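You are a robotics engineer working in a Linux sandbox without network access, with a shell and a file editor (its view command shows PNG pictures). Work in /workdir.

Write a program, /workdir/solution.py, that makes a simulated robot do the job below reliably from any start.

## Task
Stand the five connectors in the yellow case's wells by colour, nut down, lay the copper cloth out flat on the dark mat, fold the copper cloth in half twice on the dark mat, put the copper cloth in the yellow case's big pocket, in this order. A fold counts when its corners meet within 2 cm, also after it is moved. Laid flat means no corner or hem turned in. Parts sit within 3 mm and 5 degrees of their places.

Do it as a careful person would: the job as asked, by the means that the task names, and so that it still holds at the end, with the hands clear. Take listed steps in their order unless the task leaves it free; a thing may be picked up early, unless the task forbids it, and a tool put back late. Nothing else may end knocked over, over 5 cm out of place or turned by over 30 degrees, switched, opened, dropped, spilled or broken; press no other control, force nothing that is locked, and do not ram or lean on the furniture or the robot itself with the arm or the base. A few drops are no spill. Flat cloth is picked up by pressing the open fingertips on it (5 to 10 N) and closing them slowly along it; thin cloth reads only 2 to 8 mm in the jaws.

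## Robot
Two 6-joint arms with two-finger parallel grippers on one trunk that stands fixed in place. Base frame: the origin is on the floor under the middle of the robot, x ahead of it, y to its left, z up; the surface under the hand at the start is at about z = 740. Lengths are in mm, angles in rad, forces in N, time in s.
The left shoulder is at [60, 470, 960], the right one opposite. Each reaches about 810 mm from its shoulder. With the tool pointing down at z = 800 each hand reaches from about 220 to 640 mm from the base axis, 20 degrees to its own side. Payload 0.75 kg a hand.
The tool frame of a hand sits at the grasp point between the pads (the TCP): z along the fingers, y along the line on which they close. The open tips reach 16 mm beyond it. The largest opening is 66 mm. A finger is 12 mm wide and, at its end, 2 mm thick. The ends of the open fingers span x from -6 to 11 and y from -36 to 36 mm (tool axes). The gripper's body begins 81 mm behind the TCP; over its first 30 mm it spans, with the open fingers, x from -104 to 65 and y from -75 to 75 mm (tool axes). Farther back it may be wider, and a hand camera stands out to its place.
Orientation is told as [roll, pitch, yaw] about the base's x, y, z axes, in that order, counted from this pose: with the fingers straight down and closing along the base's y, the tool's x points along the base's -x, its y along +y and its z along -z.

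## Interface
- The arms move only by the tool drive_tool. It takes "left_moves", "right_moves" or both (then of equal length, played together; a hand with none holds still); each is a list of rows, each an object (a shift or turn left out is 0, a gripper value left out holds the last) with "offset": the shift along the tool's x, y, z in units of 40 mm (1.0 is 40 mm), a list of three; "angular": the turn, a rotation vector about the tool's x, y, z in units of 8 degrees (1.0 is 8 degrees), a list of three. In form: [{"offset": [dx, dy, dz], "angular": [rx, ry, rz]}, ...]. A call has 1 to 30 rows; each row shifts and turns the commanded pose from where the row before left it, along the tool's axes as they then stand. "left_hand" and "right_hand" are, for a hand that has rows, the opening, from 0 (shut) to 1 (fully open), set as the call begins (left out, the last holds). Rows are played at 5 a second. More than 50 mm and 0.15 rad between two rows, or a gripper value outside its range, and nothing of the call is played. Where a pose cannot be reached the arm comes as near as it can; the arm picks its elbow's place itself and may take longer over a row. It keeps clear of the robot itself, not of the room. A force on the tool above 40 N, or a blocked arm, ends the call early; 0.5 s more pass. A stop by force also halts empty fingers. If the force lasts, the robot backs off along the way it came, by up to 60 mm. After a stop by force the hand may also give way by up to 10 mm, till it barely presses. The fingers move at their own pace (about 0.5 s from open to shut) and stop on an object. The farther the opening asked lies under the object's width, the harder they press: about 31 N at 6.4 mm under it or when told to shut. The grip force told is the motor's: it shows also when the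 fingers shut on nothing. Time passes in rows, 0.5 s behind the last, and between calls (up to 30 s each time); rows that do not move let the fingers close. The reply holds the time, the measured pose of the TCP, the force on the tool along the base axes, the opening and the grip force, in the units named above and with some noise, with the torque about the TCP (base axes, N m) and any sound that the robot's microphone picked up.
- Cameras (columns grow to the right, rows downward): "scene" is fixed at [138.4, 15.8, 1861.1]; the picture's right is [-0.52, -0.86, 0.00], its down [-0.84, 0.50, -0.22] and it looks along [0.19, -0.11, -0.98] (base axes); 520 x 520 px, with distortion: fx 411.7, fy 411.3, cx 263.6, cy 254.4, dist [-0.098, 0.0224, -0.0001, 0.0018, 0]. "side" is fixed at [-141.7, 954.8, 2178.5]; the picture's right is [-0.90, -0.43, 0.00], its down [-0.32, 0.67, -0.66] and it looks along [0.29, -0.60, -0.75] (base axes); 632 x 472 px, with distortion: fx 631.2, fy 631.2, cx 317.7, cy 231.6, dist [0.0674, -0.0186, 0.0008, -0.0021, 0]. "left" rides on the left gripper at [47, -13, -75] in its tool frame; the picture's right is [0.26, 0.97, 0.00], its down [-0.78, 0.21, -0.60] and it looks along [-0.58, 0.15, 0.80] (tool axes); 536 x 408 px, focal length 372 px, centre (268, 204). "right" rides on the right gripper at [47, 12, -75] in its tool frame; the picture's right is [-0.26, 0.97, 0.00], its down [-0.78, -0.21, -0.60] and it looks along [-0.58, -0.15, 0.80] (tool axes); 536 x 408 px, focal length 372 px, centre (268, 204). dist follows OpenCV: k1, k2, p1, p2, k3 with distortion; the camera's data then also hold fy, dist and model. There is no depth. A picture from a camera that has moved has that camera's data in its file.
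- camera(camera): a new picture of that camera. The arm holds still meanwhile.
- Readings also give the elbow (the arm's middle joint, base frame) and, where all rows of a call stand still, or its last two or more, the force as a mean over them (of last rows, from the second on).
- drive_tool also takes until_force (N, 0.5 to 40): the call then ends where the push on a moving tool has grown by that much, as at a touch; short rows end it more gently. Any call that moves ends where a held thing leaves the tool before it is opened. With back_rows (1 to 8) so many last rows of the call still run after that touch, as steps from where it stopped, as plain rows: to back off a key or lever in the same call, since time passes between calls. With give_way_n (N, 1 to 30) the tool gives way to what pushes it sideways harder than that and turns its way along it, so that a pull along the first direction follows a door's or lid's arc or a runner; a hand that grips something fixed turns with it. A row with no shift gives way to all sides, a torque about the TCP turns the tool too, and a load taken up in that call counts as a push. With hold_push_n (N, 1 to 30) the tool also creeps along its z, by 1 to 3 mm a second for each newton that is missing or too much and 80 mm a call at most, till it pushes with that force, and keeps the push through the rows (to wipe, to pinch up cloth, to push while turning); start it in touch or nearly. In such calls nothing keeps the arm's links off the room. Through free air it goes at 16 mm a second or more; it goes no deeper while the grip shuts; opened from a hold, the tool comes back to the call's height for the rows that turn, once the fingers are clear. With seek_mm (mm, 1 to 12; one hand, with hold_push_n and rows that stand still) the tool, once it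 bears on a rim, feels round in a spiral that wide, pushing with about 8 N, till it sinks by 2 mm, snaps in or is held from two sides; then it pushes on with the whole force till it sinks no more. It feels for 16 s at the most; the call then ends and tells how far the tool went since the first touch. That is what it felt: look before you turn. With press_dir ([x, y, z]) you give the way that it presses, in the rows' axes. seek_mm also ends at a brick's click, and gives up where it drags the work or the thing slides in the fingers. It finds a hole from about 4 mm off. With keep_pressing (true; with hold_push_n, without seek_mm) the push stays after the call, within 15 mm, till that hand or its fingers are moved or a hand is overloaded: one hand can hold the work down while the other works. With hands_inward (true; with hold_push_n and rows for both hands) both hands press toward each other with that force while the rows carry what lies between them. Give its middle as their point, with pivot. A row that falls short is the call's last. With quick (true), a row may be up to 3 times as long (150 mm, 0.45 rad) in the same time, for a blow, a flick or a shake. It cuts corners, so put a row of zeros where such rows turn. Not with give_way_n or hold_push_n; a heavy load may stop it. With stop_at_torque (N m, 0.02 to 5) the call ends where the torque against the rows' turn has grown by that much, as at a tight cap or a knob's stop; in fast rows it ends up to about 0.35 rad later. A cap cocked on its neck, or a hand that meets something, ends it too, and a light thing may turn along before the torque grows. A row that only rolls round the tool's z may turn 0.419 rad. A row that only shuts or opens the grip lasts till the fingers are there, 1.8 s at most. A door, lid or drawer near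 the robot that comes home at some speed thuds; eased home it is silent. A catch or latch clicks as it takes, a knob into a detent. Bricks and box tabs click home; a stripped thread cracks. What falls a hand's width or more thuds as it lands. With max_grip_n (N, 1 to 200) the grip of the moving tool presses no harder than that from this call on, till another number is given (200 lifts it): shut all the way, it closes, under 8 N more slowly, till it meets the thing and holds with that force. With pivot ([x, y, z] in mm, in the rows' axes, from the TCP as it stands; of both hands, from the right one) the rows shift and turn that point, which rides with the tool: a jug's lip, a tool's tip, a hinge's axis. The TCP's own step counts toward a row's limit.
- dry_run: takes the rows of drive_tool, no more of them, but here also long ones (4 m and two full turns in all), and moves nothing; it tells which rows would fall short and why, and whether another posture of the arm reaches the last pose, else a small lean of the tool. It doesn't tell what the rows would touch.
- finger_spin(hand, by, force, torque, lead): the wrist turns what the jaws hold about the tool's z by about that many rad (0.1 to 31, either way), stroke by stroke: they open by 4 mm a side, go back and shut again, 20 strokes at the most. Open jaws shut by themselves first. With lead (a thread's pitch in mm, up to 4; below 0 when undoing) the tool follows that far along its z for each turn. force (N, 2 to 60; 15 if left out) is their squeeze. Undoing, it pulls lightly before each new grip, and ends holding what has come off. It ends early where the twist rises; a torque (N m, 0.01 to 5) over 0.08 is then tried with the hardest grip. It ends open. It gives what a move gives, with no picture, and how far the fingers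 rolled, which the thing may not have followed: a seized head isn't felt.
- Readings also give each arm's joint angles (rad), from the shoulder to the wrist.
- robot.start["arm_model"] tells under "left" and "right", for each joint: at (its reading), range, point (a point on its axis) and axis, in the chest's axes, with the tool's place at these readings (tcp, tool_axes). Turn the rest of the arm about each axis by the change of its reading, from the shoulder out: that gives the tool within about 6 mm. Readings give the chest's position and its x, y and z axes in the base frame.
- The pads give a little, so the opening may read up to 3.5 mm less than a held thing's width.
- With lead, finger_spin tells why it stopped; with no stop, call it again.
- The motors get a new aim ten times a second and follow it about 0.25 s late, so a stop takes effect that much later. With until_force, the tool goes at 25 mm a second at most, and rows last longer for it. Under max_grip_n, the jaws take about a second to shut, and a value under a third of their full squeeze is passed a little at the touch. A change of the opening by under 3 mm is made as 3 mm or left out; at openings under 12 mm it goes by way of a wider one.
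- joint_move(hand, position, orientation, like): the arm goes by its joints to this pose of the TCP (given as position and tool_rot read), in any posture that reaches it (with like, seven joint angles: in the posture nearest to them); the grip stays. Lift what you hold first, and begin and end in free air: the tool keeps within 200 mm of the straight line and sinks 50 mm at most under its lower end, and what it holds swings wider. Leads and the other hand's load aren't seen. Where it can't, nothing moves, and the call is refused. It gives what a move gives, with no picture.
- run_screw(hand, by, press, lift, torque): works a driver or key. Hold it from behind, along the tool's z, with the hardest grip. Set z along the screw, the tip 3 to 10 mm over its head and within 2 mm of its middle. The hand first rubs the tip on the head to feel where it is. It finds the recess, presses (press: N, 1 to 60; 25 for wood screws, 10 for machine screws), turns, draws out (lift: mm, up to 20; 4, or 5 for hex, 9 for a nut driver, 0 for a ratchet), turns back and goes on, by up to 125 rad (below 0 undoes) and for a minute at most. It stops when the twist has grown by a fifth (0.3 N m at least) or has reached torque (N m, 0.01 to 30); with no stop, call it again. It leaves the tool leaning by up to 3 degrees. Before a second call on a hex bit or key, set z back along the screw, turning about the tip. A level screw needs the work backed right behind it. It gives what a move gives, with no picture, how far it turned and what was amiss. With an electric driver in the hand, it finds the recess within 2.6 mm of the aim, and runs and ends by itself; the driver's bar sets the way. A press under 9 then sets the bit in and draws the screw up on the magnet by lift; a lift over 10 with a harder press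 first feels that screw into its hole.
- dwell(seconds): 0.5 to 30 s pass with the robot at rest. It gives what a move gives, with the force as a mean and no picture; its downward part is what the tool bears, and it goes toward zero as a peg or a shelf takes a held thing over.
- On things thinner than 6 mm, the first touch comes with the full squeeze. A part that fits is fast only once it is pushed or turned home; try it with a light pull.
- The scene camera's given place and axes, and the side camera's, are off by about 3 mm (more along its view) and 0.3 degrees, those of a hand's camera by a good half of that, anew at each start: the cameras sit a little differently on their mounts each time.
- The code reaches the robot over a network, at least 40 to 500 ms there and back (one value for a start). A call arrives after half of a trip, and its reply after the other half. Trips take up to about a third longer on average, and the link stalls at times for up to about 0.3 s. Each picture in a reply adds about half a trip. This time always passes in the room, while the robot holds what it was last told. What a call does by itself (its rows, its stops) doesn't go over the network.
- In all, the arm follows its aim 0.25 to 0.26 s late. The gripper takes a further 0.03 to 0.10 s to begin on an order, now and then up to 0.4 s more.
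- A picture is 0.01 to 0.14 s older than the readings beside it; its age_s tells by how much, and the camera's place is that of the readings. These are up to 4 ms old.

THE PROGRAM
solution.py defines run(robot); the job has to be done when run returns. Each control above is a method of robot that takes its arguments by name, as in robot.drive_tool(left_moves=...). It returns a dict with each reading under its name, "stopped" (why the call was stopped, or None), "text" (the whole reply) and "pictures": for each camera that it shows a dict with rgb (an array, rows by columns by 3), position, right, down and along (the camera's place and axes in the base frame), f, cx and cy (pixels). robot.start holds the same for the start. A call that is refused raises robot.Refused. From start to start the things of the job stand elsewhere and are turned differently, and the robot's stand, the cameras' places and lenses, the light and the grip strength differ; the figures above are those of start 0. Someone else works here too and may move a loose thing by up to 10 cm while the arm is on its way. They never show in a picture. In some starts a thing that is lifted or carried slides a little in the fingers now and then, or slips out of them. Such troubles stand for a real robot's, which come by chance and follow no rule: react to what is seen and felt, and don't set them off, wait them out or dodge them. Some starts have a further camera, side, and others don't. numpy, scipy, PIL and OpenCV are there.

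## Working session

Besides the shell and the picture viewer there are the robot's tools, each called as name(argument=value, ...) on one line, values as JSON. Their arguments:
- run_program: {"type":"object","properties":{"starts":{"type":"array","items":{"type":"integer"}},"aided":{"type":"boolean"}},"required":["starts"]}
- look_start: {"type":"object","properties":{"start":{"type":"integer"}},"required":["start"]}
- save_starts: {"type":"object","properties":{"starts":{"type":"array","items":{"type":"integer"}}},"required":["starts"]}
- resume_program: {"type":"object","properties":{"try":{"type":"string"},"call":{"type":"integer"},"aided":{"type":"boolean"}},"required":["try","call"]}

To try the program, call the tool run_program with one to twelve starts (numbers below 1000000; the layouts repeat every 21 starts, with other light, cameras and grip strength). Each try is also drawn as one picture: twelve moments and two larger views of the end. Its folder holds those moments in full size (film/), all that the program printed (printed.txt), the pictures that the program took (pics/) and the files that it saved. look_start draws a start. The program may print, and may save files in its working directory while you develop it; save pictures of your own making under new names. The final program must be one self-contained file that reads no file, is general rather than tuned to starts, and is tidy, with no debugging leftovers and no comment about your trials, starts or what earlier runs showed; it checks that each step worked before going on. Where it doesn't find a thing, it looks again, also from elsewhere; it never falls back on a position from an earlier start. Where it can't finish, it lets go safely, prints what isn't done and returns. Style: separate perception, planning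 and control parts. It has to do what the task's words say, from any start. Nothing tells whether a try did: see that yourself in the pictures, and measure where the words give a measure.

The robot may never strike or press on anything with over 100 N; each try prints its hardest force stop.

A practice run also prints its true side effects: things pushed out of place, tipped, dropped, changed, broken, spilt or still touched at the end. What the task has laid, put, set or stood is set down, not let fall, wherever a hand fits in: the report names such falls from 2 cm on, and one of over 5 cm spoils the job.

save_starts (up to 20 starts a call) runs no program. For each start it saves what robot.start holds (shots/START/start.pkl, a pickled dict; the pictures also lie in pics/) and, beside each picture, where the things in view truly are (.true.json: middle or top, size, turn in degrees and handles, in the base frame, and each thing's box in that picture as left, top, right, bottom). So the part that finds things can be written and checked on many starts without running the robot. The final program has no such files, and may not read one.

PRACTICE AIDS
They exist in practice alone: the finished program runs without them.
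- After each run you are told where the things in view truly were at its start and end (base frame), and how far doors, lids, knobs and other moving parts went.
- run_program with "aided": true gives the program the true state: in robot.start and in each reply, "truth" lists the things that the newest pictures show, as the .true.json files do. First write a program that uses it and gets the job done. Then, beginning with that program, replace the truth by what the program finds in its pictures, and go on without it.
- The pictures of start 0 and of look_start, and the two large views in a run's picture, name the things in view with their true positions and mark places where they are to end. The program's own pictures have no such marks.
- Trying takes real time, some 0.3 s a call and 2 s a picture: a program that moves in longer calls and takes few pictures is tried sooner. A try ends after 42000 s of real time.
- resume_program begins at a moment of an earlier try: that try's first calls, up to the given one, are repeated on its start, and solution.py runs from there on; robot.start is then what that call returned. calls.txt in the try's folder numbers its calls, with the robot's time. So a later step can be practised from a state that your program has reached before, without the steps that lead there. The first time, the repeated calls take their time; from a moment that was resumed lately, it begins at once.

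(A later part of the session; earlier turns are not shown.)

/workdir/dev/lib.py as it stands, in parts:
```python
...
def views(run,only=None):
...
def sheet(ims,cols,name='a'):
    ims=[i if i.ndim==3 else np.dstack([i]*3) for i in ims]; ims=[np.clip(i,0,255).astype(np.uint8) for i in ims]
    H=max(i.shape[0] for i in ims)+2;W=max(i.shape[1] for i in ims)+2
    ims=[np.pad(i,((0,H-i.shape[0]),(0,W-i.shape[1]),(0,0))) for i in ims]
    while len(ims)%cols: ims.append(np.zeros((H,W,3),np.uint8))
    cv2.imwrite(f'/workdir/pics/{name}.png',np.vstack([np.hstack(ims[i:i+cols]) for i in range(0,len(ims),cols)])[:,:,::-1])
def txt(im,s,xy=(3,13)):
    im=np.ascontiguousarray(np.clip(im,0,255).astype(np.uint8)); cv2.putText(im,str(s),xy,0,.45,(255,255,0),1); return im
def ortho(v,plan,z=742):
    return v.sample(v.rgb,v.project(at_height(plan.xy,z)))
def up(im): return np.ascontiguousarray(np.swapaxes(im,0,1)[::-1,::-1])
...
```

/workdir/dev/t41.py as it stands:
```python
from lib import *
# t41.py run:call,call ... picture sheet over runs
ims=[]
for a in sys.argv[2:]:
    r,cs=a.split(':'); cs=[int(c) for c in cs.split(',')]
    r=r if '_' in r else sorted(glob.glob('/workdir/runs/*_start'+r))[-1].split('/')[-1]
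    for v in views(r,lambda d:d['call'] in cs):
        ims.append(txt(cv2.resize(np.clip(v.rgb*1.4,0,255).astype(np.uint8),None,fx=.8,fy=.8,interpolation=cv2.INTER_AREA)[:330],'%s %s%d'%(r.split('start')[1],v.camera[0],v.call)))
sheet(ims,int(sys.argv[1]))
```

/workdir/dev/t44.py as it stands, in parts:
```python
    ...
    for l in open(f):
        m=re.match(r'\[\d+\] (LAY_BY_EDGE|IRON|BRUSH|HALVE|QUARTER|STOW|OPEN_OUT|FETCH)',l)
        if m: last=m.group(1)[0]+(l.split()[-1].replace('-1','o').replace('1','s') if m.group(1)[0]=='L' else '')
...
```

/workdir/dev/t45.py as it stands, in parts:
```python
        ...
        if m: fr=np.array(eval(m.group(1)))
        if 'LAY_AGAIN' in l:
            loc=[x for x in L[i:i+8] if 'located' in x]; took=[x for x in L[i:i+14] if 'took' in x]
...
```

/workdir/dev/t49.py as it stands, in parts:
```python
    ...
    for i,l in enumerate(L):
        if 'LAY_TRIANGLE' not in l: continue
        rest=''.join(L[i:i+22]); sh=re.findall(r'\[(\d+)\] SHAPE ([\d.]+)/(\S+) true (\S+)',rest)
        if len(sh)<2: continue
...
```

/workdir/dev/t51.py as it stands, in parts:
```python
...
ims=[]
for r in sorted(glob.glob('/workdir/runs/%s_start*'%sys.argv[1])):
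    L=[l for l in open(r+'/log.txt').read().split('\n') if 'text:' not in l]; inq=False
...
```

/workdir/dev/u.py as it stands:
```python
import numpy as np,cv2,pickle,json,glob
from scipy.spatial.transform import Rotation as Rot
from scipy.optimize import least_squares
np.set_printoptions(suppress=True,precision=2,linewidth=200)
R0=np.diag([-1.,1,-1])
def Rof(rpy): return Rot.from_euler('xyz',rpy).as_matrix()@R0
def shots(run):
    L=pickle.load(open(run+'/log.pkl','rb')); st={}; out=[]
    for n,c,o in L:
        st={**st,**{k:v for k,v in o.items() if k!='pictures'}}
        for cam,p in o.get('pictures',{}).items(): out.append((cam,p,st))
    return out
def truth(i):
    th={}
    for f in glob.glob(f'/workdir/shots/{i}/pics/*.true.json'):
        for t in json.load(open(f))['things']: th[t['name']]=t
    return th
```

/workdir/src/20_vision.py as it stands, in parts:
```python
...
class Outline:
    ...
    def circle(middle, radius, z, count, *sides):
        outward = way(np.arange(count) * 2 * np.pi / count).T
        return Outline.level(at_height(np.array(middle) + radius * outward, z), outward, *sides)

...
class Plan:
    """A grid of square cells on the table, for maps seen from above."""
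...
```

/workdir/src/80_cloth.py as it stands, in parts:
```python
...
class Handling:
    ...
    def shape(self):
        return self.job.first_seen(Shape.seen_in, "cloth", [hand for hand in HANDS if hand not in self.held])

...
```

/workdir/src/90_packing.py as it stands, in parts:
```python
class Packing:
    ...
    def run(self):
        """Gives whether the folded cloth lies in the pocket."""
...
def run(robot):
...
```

```bash
cd /workdir/runs; for s in 68 69; do echo == $s; sed -n '/IRON/,/beyond/p' 058_start$s/log.txt | grep -v 'text:' | grep -E 'SHAPE|low|MEET|slid|frame' | cut -c1-190 | head -48; done; for s in 61 66 64; do echo == $s; grep -v 'text:' 058_start$s/log.txt | grep -B4 -A9 HALVE | cut -c1-190 | head -16; done
```

```text
== 68
   [122] slid l [276,167] miss [-2,2,-1] [2,2,0]
[125] SHAPE 0.956/0.92 true [[288,-136,751],[608,-134,743],[580,179,746],[277,145,743]]
      frame [[292,-154],[613,-150],[582,180],[274,152]] [321,331,309,306] ['Tip([604,-135],-58,f16)', 'Tip([297,-141],-110,f13)', 'Tip([297,-14],-168,f13)']
   [143] low ['[447,127,28]', '[449,-165,24]'] [[307,-178,744],[312,-178,744],[311,146,743],[308,143,743]]
[150] SHAPE 0.519/0.51 true [[324,-178,744],[328,-178,744],[332,146,743],[329,143,743]]
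      frame [[317,-182],[484,-180],[485,139],[319,146]] [167,318,167,328] ['Tip([327,140],144,f10)', 'Tip([324,-178],-146,f8)']
      MEET 4 
   [165] slid l [336,-19] miss [2,0,3] [0,-4,3]
   [181] low ['[332,-20,20]'] [[316,-160,744],[328,-177,744],[328,141,743],[320,121,743]]
   [200] lifted [333,-25,16] lower held [[314,-152,745],[324,-167,744],[313,113,743],[311,95,743]]
   [216] low ['[344,-95,30]', '[486,-99,13]'] [[342,47,748],[335,37,744],[338,48,749],[339,33,748]]
[223] SHAPE 0.266/0.26 true [[340,27,747],[334,17,744],[337,26,749],[339,11,748]]
      frame [[341,-137],[510,-127],[501,34],[331,28]] [170,162,170,165] ['Tip([497,-118],-34,f16)', 'Tip([346,-130],-127,f9)', 'Tip([338,23],140,f8)']
      MEET 16 
   [240] low ['[468,-426,24]'] [[393,-299,748],[390,-309,747],[395,-304,749],[394,-323,750]]
[247] SHAPE 0.248/0.26 true [[395,-310,748],[391,-320,747],[397,-315,749],[395,-334,750]]
      frame [[386,-482],[546,-490],[555,-332],[398,-315]] [160,159,157,168] ['Tip([540,-480],-62,f12)', 'Tip([393,-477],-144,f8)']
      MEET 24 beyond 4
== 69
   [148] slid l [271,165] miss [-2,1,-2] [0,-1,-2]
   [155] slid l [606,147] miss [1,-1,0] [1,1,2]
   [169] slid r [272,-167] miss [1,3,-2] [1,-3,-2]
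   [177] slid r [594,-190] miss [0,0,-1] [3,1,-2]
[180] SHAPE 0.988/0.95 true [[582,-181,743],[593,136,758],[274,146,747],[263,-156,756]]
      frame [[258,-159],[577,-181],[593,152],[280,153]] [320,334,312,312] ['Tip([587,142],60,f11)']
   [198] low ['[448,132,25]', '[449,-171,25]'] [[312,-185,743],[310,142,743],[308,139,755],[314,-183,757]]
[205] SHAPE 0.524/0.5 true [[329,-184,743],[330,143,743],[328,140,755],[333,-182,757]]
      frame [[316,-187],[483,-180],[486,140],[321,145]] [167,320,164,332] ['Tip([327,-182],-150,f12)']
      MEET 15 
   [220] slid l [337,-21] miss [2,-1,1] [-1,-2,2]
[249] SHAPE 0.516/0.5 true [[328,-182,745],[328,140,743],[326,135,752],[333,-177,757]]
      frame [[321,-184],[485,-180],[486,141],[322,142]] [164,320,164,326] []
      MEET 14 
   [260] slid l [339,-21] miss [0,1,1] [0,-3,1]
[289] SHAPE 0.511/0.5 true [[328,-182,746],[327,138,743],[326,133,752],[333,-178,757]]
      frame [[320,-184],[485,-181],[485,141],[325,140]] [165,322,160,323] []
      MEET 13 
   [300] slid l [343,-22] miss [2,0,1] [-3,-4,1]
   [316] lifted [338,-25,17] lower held [[325,-170,746],[317,116,743],[316,116,753],[331,-166,756]]
   [331] low ['[340,-98,34]', '[481,-94,14]'] [[330,42,743],[328,40,743],[328,46,757],[320,22,743]]
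[338] SHAPE 0.259/0.25 true [[338,29,743],[336,27,744],[337,32,757],[327,10,743]]
      frame [[335,-135],[491,-127],[495,31],[324,35]] [157,158,171,170] ['Tip([485,-120],-50,f9)', 'Tip([332,30],146,f9)']
      MEET 28 
   [355] low ['[463,-426,22]'] [[376,-305,746],[375,-306,747],[375,-310,760],[375,-310,745]]
[362] SHAPE 0.228/0.26 true [[377,-316,746],[376,-318,747],[376,-321,760],[375,-321,745]]
      frame [[388,-477],[534,-465],[531,-313],[370,-321]] [147,152,161,156] ['Tip([528,-458],-43,f10)']
      MEET 15 beyond -7
== 61
[168] IRON t=285 
   [180] slid l [291,169] miss [0,0,-1] [3,1,-1]
[183] SHAPE 0.994/0.95 true [[594,-174,745],[601,144,743],[283,167,744],[272,-142,748]]
      frame [[276,-150],[599,-186],[607,146],[296,165]] [325,333,312,315] ['Tip([593,-174],-61,f13)', 'Tip([294,-25],175,f10)']
[183] HALVE t=310 
   [186] hems l[0,0] r[0,0] [[594,-174,745],[601,144,743],[283,167,744],[272,-142,748]]
   [194] touch 42 l miss[-1,1,0] at[450,146] yaw -92 lean 0 r miss[-2,-1,-1] at[437,-159] yaw 88 lean 0
   [198] gaps [0.0, 2.0] at ['[450,146,2][0,0]', '[437,-158,-1][0,0]'] [[580,-177,745],[595,147,743],[283,167,744],[288,-155,748]]
   [207] touch 46 l miss[-1,2,0] at[451,147] yaw -92 lean 0
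   [210] gaps [2.0] at ['[453,146,2][0,0]'] [[580,-173,745],[578,151,743],[291,170,744],[288,-155,748]]
   [213] low ['[449,134,24]', '[449,-175,25]'] [[310,-179,743],[325,145,743],[303,134,743],[307,-186,747]]
[220] SHAPE 0.546/0.51 true [[328,-179,743],[345,145,743],[304,138,743],[325,-186,747]]
      frame [[326,-188],[487,-183],[484,137],[302,149]] [161,320,183,337] ['Tip([309,137],123,f13)']
      MEET 42 
== 66
[287] IRON t=578 
   [299] slid l [284,112] miss [1,0,-2] [0,-1,-2]
[302] SHAPE 0.969/0.93 true [[601,-208,744],[276,-192,743],[267,106,744],[583,112,743]]
      frame [[286,-202],[605,-220],[588,111],[282,107]] [320,332,305,309] ['Tip([599,-208],-64,f14)']
[302] HALVE t=606 
   [305] hems l[0,-3] r[0,1] [[601,-208,744],[276,-192,743],[267,106,744],[583,112,743]]
   [313] touch 42 l miss[-1,1,-1] at[435,97] yaw -88 lean 0 r miss[-1,0,0] at[444,-200] yaw 92 lean 0
   [317] gaps [0.0, 2.2] at ['[435,96,0][0,0]', '[446,-200,-1][0,0]'] [[589,-212,744],[295,-207,743],[267,106,744],[578,115,743]]
   [326] touch 46 l miss[-2,2,-1] at[433,98] yaw -88 lean 0
   [329] gaps [2.2] at ['[440,97,0][1,0]'] [[589,-210,744],[295,-207,743],[277,112,743],[565,115,743]]
   [332] low ['[450,104,22]', '[448,-196,22]'] [[314,-206,743],[301,-211,743],[314,104,743],[325,118,753]]
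[339] SHAPE 0.539/0.52 true [[331,-205,743],[319,-210,743],[313,104,743],[344,118,752]]
      frame [[319,-214],[479,-208],[485,113],[304,122]] [161,320,181,335] ['Tip([318,107],134,f20)']
      MEET 35 
== 64
   [149] slid l [298,162] miss [0,0,-2] [0,-1,-2]
   [158] slid l [627,142] miss [1,-1,1] [0,1,3]
[161] SHAPE 0.950/0.92 true [[606,-156,743],[282,-144,744],[311,164,743],[621,148,743]]
      frame [[285,-156],[604,-172],[622,145],[318,155]] [320,317,304,313] ['Tip([600,-160],-72,f12)', 'Tip([292,-146],-124,f12)']
[161] HALVE t=304 
   [164] hems l[0,-2] r[0,0] [[606,-156,743],[282,-144,744],[311,164,743],[621,148,743]]
   [172] touch 42 l miss[-1,0,0] at[468,138] yaw -95 lean 0 r miss[-1,0,-1] at[445,-153] yaw 85 lean 0
   [176] gaps [2.1, 0.0] at ['[468,137,1][0,0]', '[448,-152,-1][1,0]'] [[605,-157,743],[289,-147,744],[323,174,743],[611,153,743]]
   [186] touch 46 r miss[-3,-2,-1] at[442,-156] yaw 85 lean 0
   [189] gaps [0.0] at ['[447,-154,-1][0,0]'] [[604,-158,743],[288,-147,744],[323,174,743],[611,153,743]]
   [191] SETBACK the fingers get no hold on the cloth
[194] SHAPE 0.945/0.91 true [[604,-158,743],[288,-147,744],[323,174,743],[611,153,743]]
      frame [[284,-155],[605,-172],[617,145],[324,168]] [321,317,294,326] ['Tip([295,-148],-144,f12)', 'Tip([410,151],77,f11)', 'Tip([602,-161],-76,f11)']
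      MEET 316 
--
   [234] slid l [287,166] miss [1,-4,-2] [-2,-1,-2]
```

```bash
cd /workdir/dev; cat > t52.py <<'E'
from lib import *
import re
# scene ortho after each lay / iron
ims=[]; kinds=sys.argv[2]
for r in sorted(sum((glob.glob('/workdir/runs/%s_start*'%p) for p in sys.argv[1].split(',')),[])):
    last=None; todo={}; prev=None
    for l in open(r+'/log.txt'):
        m=re.match(r'\[\d+\] (LAY_BY_EDGE|LAY_AGAIN|LAY_TRIANGLE|IRON|HALVE|QUARTER|STOW|OPEN_OUT|FETCH|DRAW_OUT)',l)
        if m: prev=last; last={'LAY_BY_EDGE':'A' if last=='a' else 'L','LAY_AGAIN':'a','LAY_TRIANGLE':'S'}.get(m.group(1),m.group(1)[0])
        m=re.match(r'\[(\d+)\] SHAPE ([\d.]+)/(\S+) true (\S+)',l)
        if m and last and last in kinds: todo[int(m.group(1))]=(last,m.group(3),np.array(eval(m.group(4))))
    for v in views(r.split('/')[-1],lambda d:d['call'] in todo):
        k,o,c=todo[v.call]; pl=Plan((235,-250),(665,230),2.0); im=np.ascontiguousarray(np.clip(up(ortho(v,pl,744))*1.4,0,255).astype(np.uint8)); H,W=im.shape[:2]
        for x,y,z in c: p=(int((230-y)/2),int((665-x)/2)); cv2.circle(im,p,2,(0,255,255),-1); cv2.putText(im,str(z-743),(p[0]+3,p[1]+4),0,.35,(0,255,255),1)
        ims.append(txt(im,'%s@%d %s %s'%(r.split('start')[1],v.call,k,o)))
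sheet(ims,int(sys.argv[3]) if len(sys.argv)>3 else 7)
E
python3 t52.py 058 LA 7
```

```text
(no output)
```

View /workdir/pics/a.png

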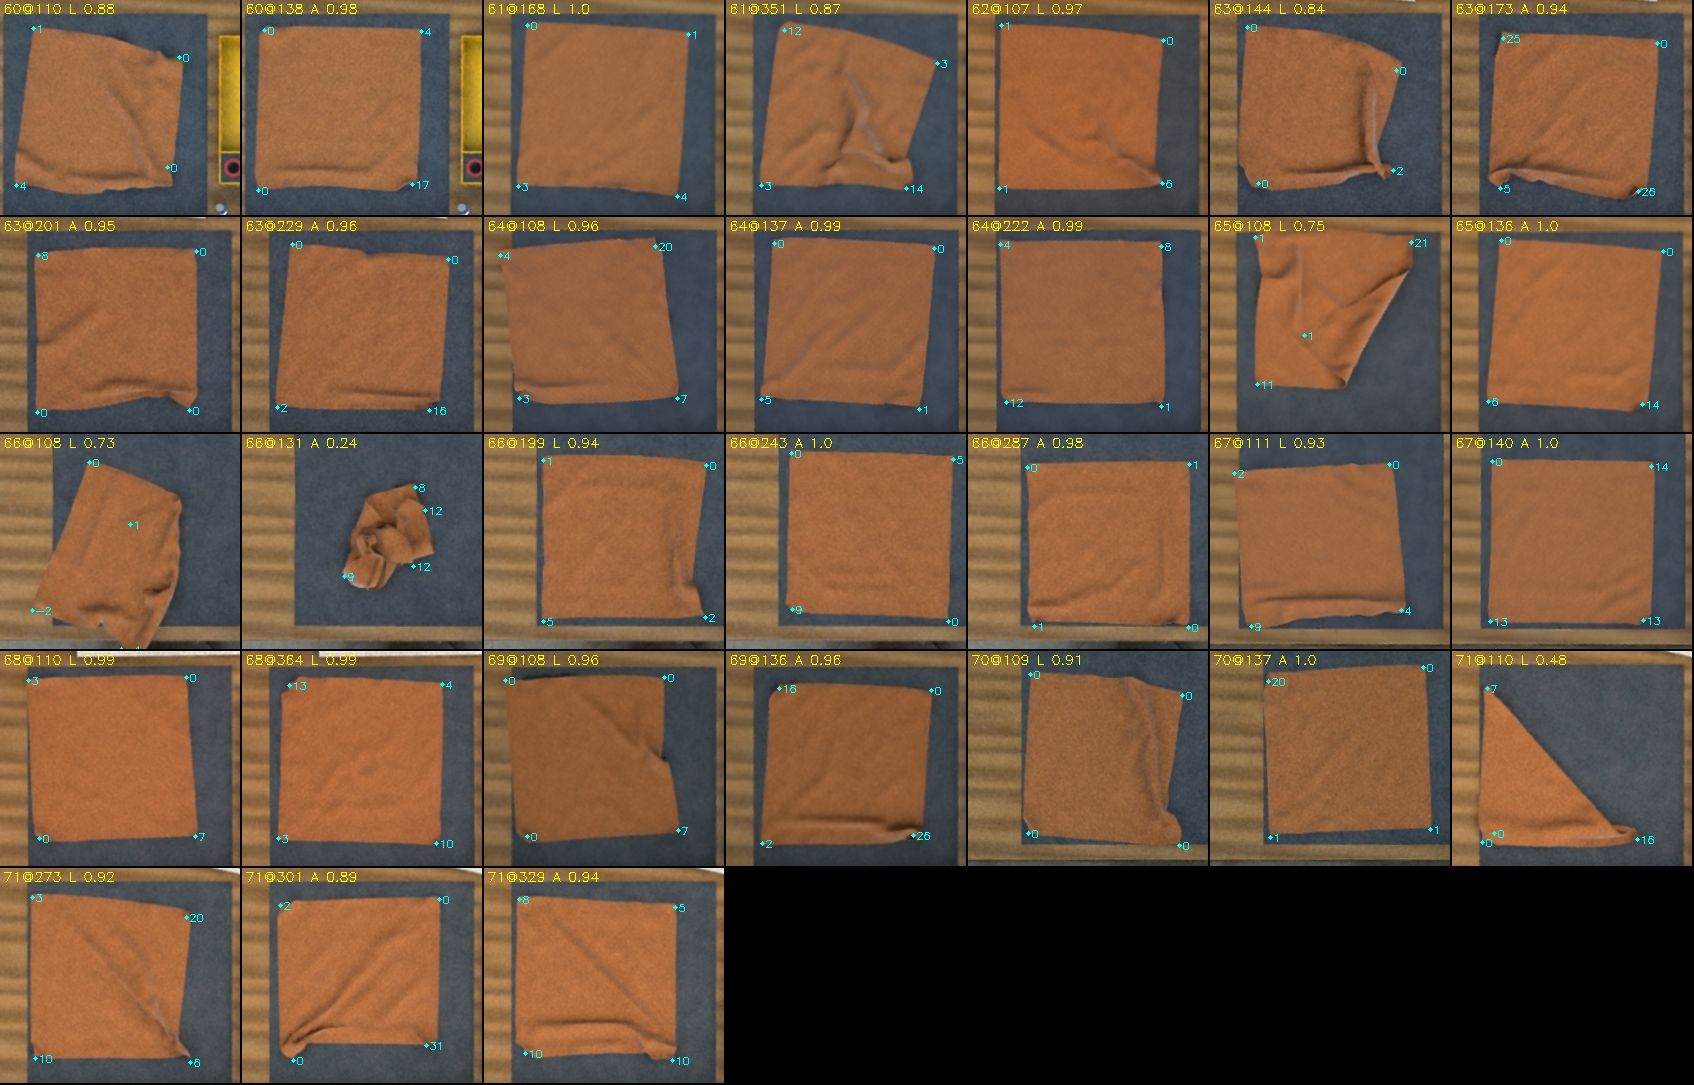

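```bash
cd /workdir/dev; grep -H closeup ../runs/058_start{62,64,65,67,68,69}/log.txt | sed 's/.*start//' | tr '\n' ' '; python3 - <<'E'
import re,subprocess
args=[]
for s in (62,64,65,67,68,69):
    L=open(f'/workdir/runs/058_start{s}/log.txt').read(); L=L[L.index('QUARTER'):]
    cs=re.findall(r'\[(\d+)\] closeup',L)[:2]; args.append(f'{s}:'+','.join(cs))
subprocess.run(['python3','t41.py','4']+args)
E
```

```text
62/log.txt:   [164] closeup 62/log.txt:   [253] closeup 62/log.txt:   [278] closeup 64/log.txt:   [278] closeup 64/log.txt:   [368] closeup 65/log.txt:   [204] closeup 65/log.txt:   [253] closeup 65/log.txt:   [278] closeup 67/log.txt:   [198] closeup 67/log.txt:   [268] closeup 67/log.txt:   [292] closeup 68/log.txt:   [153] closeup 68/log.txt:   [225] closeup 68/log.txt:   [249] closeup 69/log.txt:   [208] closeup 69/log.txt:   [340] closeup 69/log.txt:   [364] closeup 
```

View /workdir/pics/a.png

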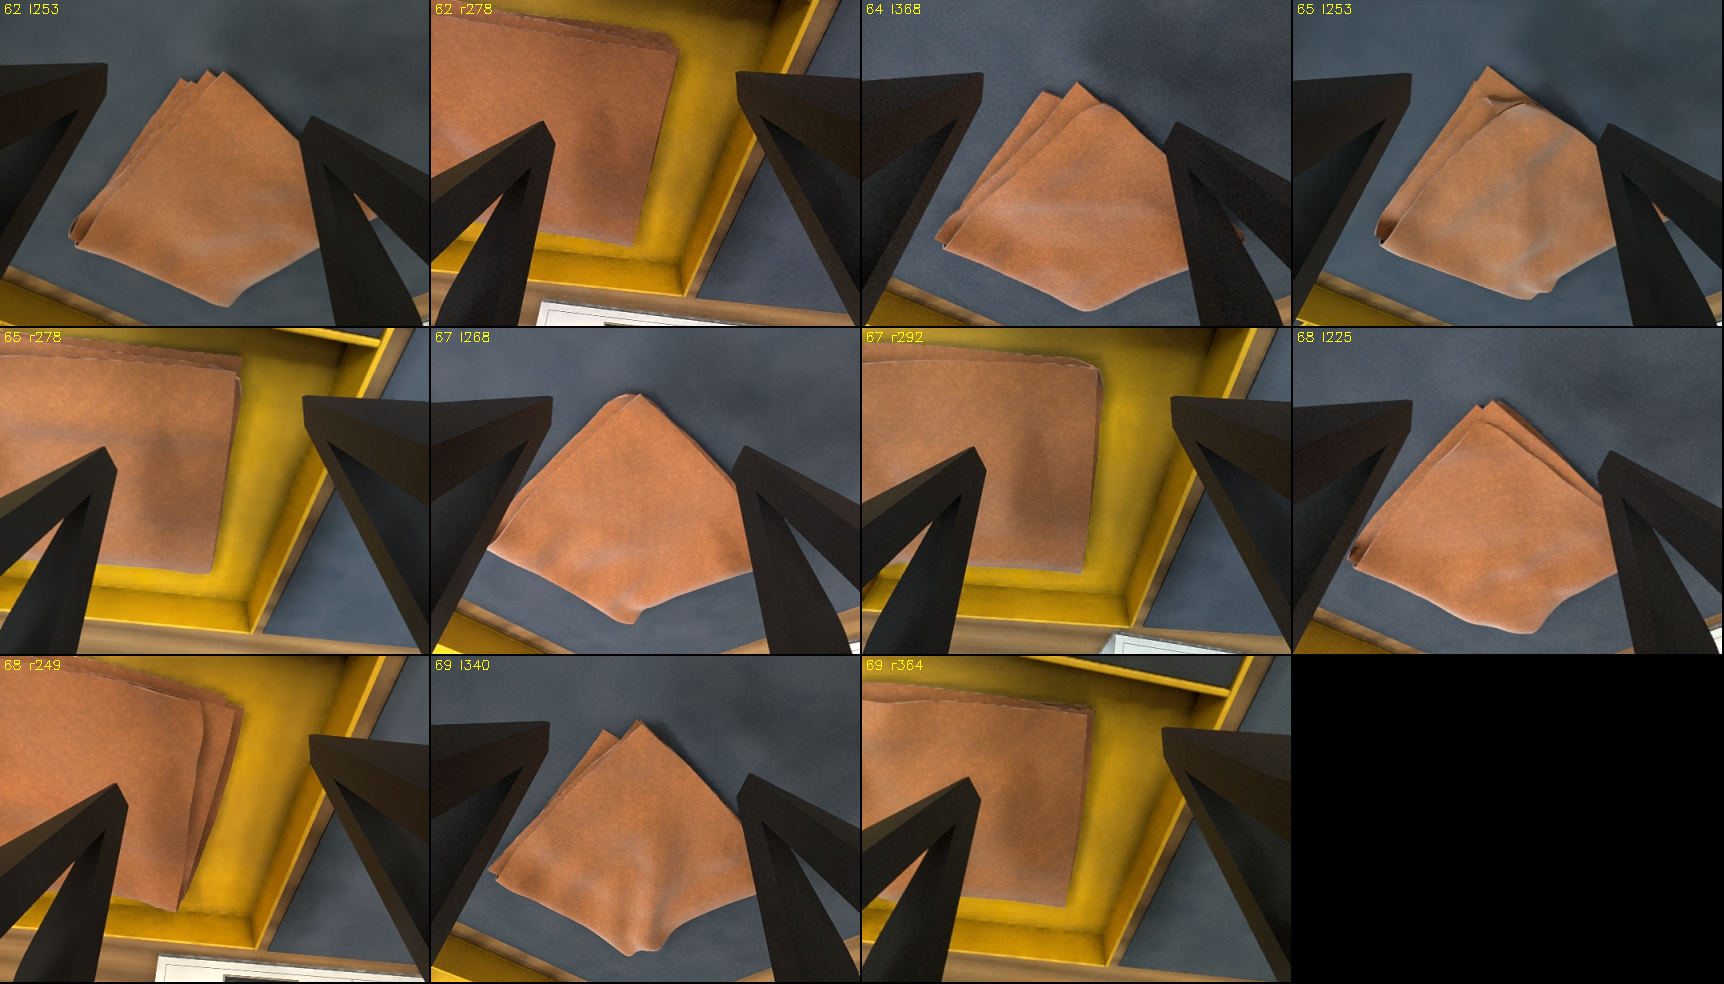

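```bash
cd /workdir/runs; sed -n '205,278p' 058_start62/calls.txt | cut -c1-110
```

```text
205 412.3 s camera
206 417.5 s drive_tool
207 417.8 s camera
208 419.8 s drive_tool
209 421.0 s drive_tool
210 422.3 s drive_tool
211 423.6 s drive_tool
212 424.9 s drive_tool
213 426.6 s drive_tool
214 427.7 s drive_tool
215 428.8 s drive_tool
216 430.0 s drive_tool
217 431.5 s drive_tool
218 431.9 s camera
219 433.2 s drive_tool
220 434.5 s drive_tool
221 436.2 s drive_tool
222 437.7 s drive_tool
223 438.9 s drive_tool
224 440.6 s drive_tool
225 448.3 s drive_tool
226 449.6 s drive_tool
227 450.0 s camera
228 451.7 s drive_tool
229 453.4 s drive_tool
230 453.8 s camera
231 459.0 s drive_tool
232 459.4 s camera
233 461.1 s drive_tool
234 462.4 s drive_tool
235 463.8 s drive_tool
236 465.9 s drive_tool
237 467.0 s drive_tool
238 468.9 s drive_tool
239 476.1 s drive_tool
240 477.4 s drive_tool
241 477.8 s camera
242 483.4 s drive_tool
243 487.4 s drive_tool
244 487.8 s camera
245 490.1 s drive_tool
246 491.6 s drive_tool
247 492.7 s drive_tool
248 494.0 s drive_tool
249 496.4 s drive_tool
250 501.4 s drive_tool
251 501.8 s camera
252 506.4 s drive_tool
253 506.8 s camera
254 511.5 s drive_tool
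255 511.9 s camera
256 518.4 s drive_tool
257 520.3 s drive_tool
258 521.8 s drive_tool
259 523.1 s drive_tool
260 524.2 s drive_tool
261 525.5 s drive_tool
262 526.6 s drive_tool
263 528.3 s drive_tool
264 532.8 s drive_tool
265 534.1 s drive_tool
266 534.5 s camera
267 541.7 s drive_tool
268 543.4 s drive_tool
269 543.8 s camera
270 546.7 s drive_tool
271 548.0 s drive_tool
272 549.3 s drive_tool
273 550.6 s drive_tool
274 552.9 s drive_tool
275 556.0 s drive_tool
276 556.5 s camera
277 560.1 s drive_tool
278 560.5 s camera
```

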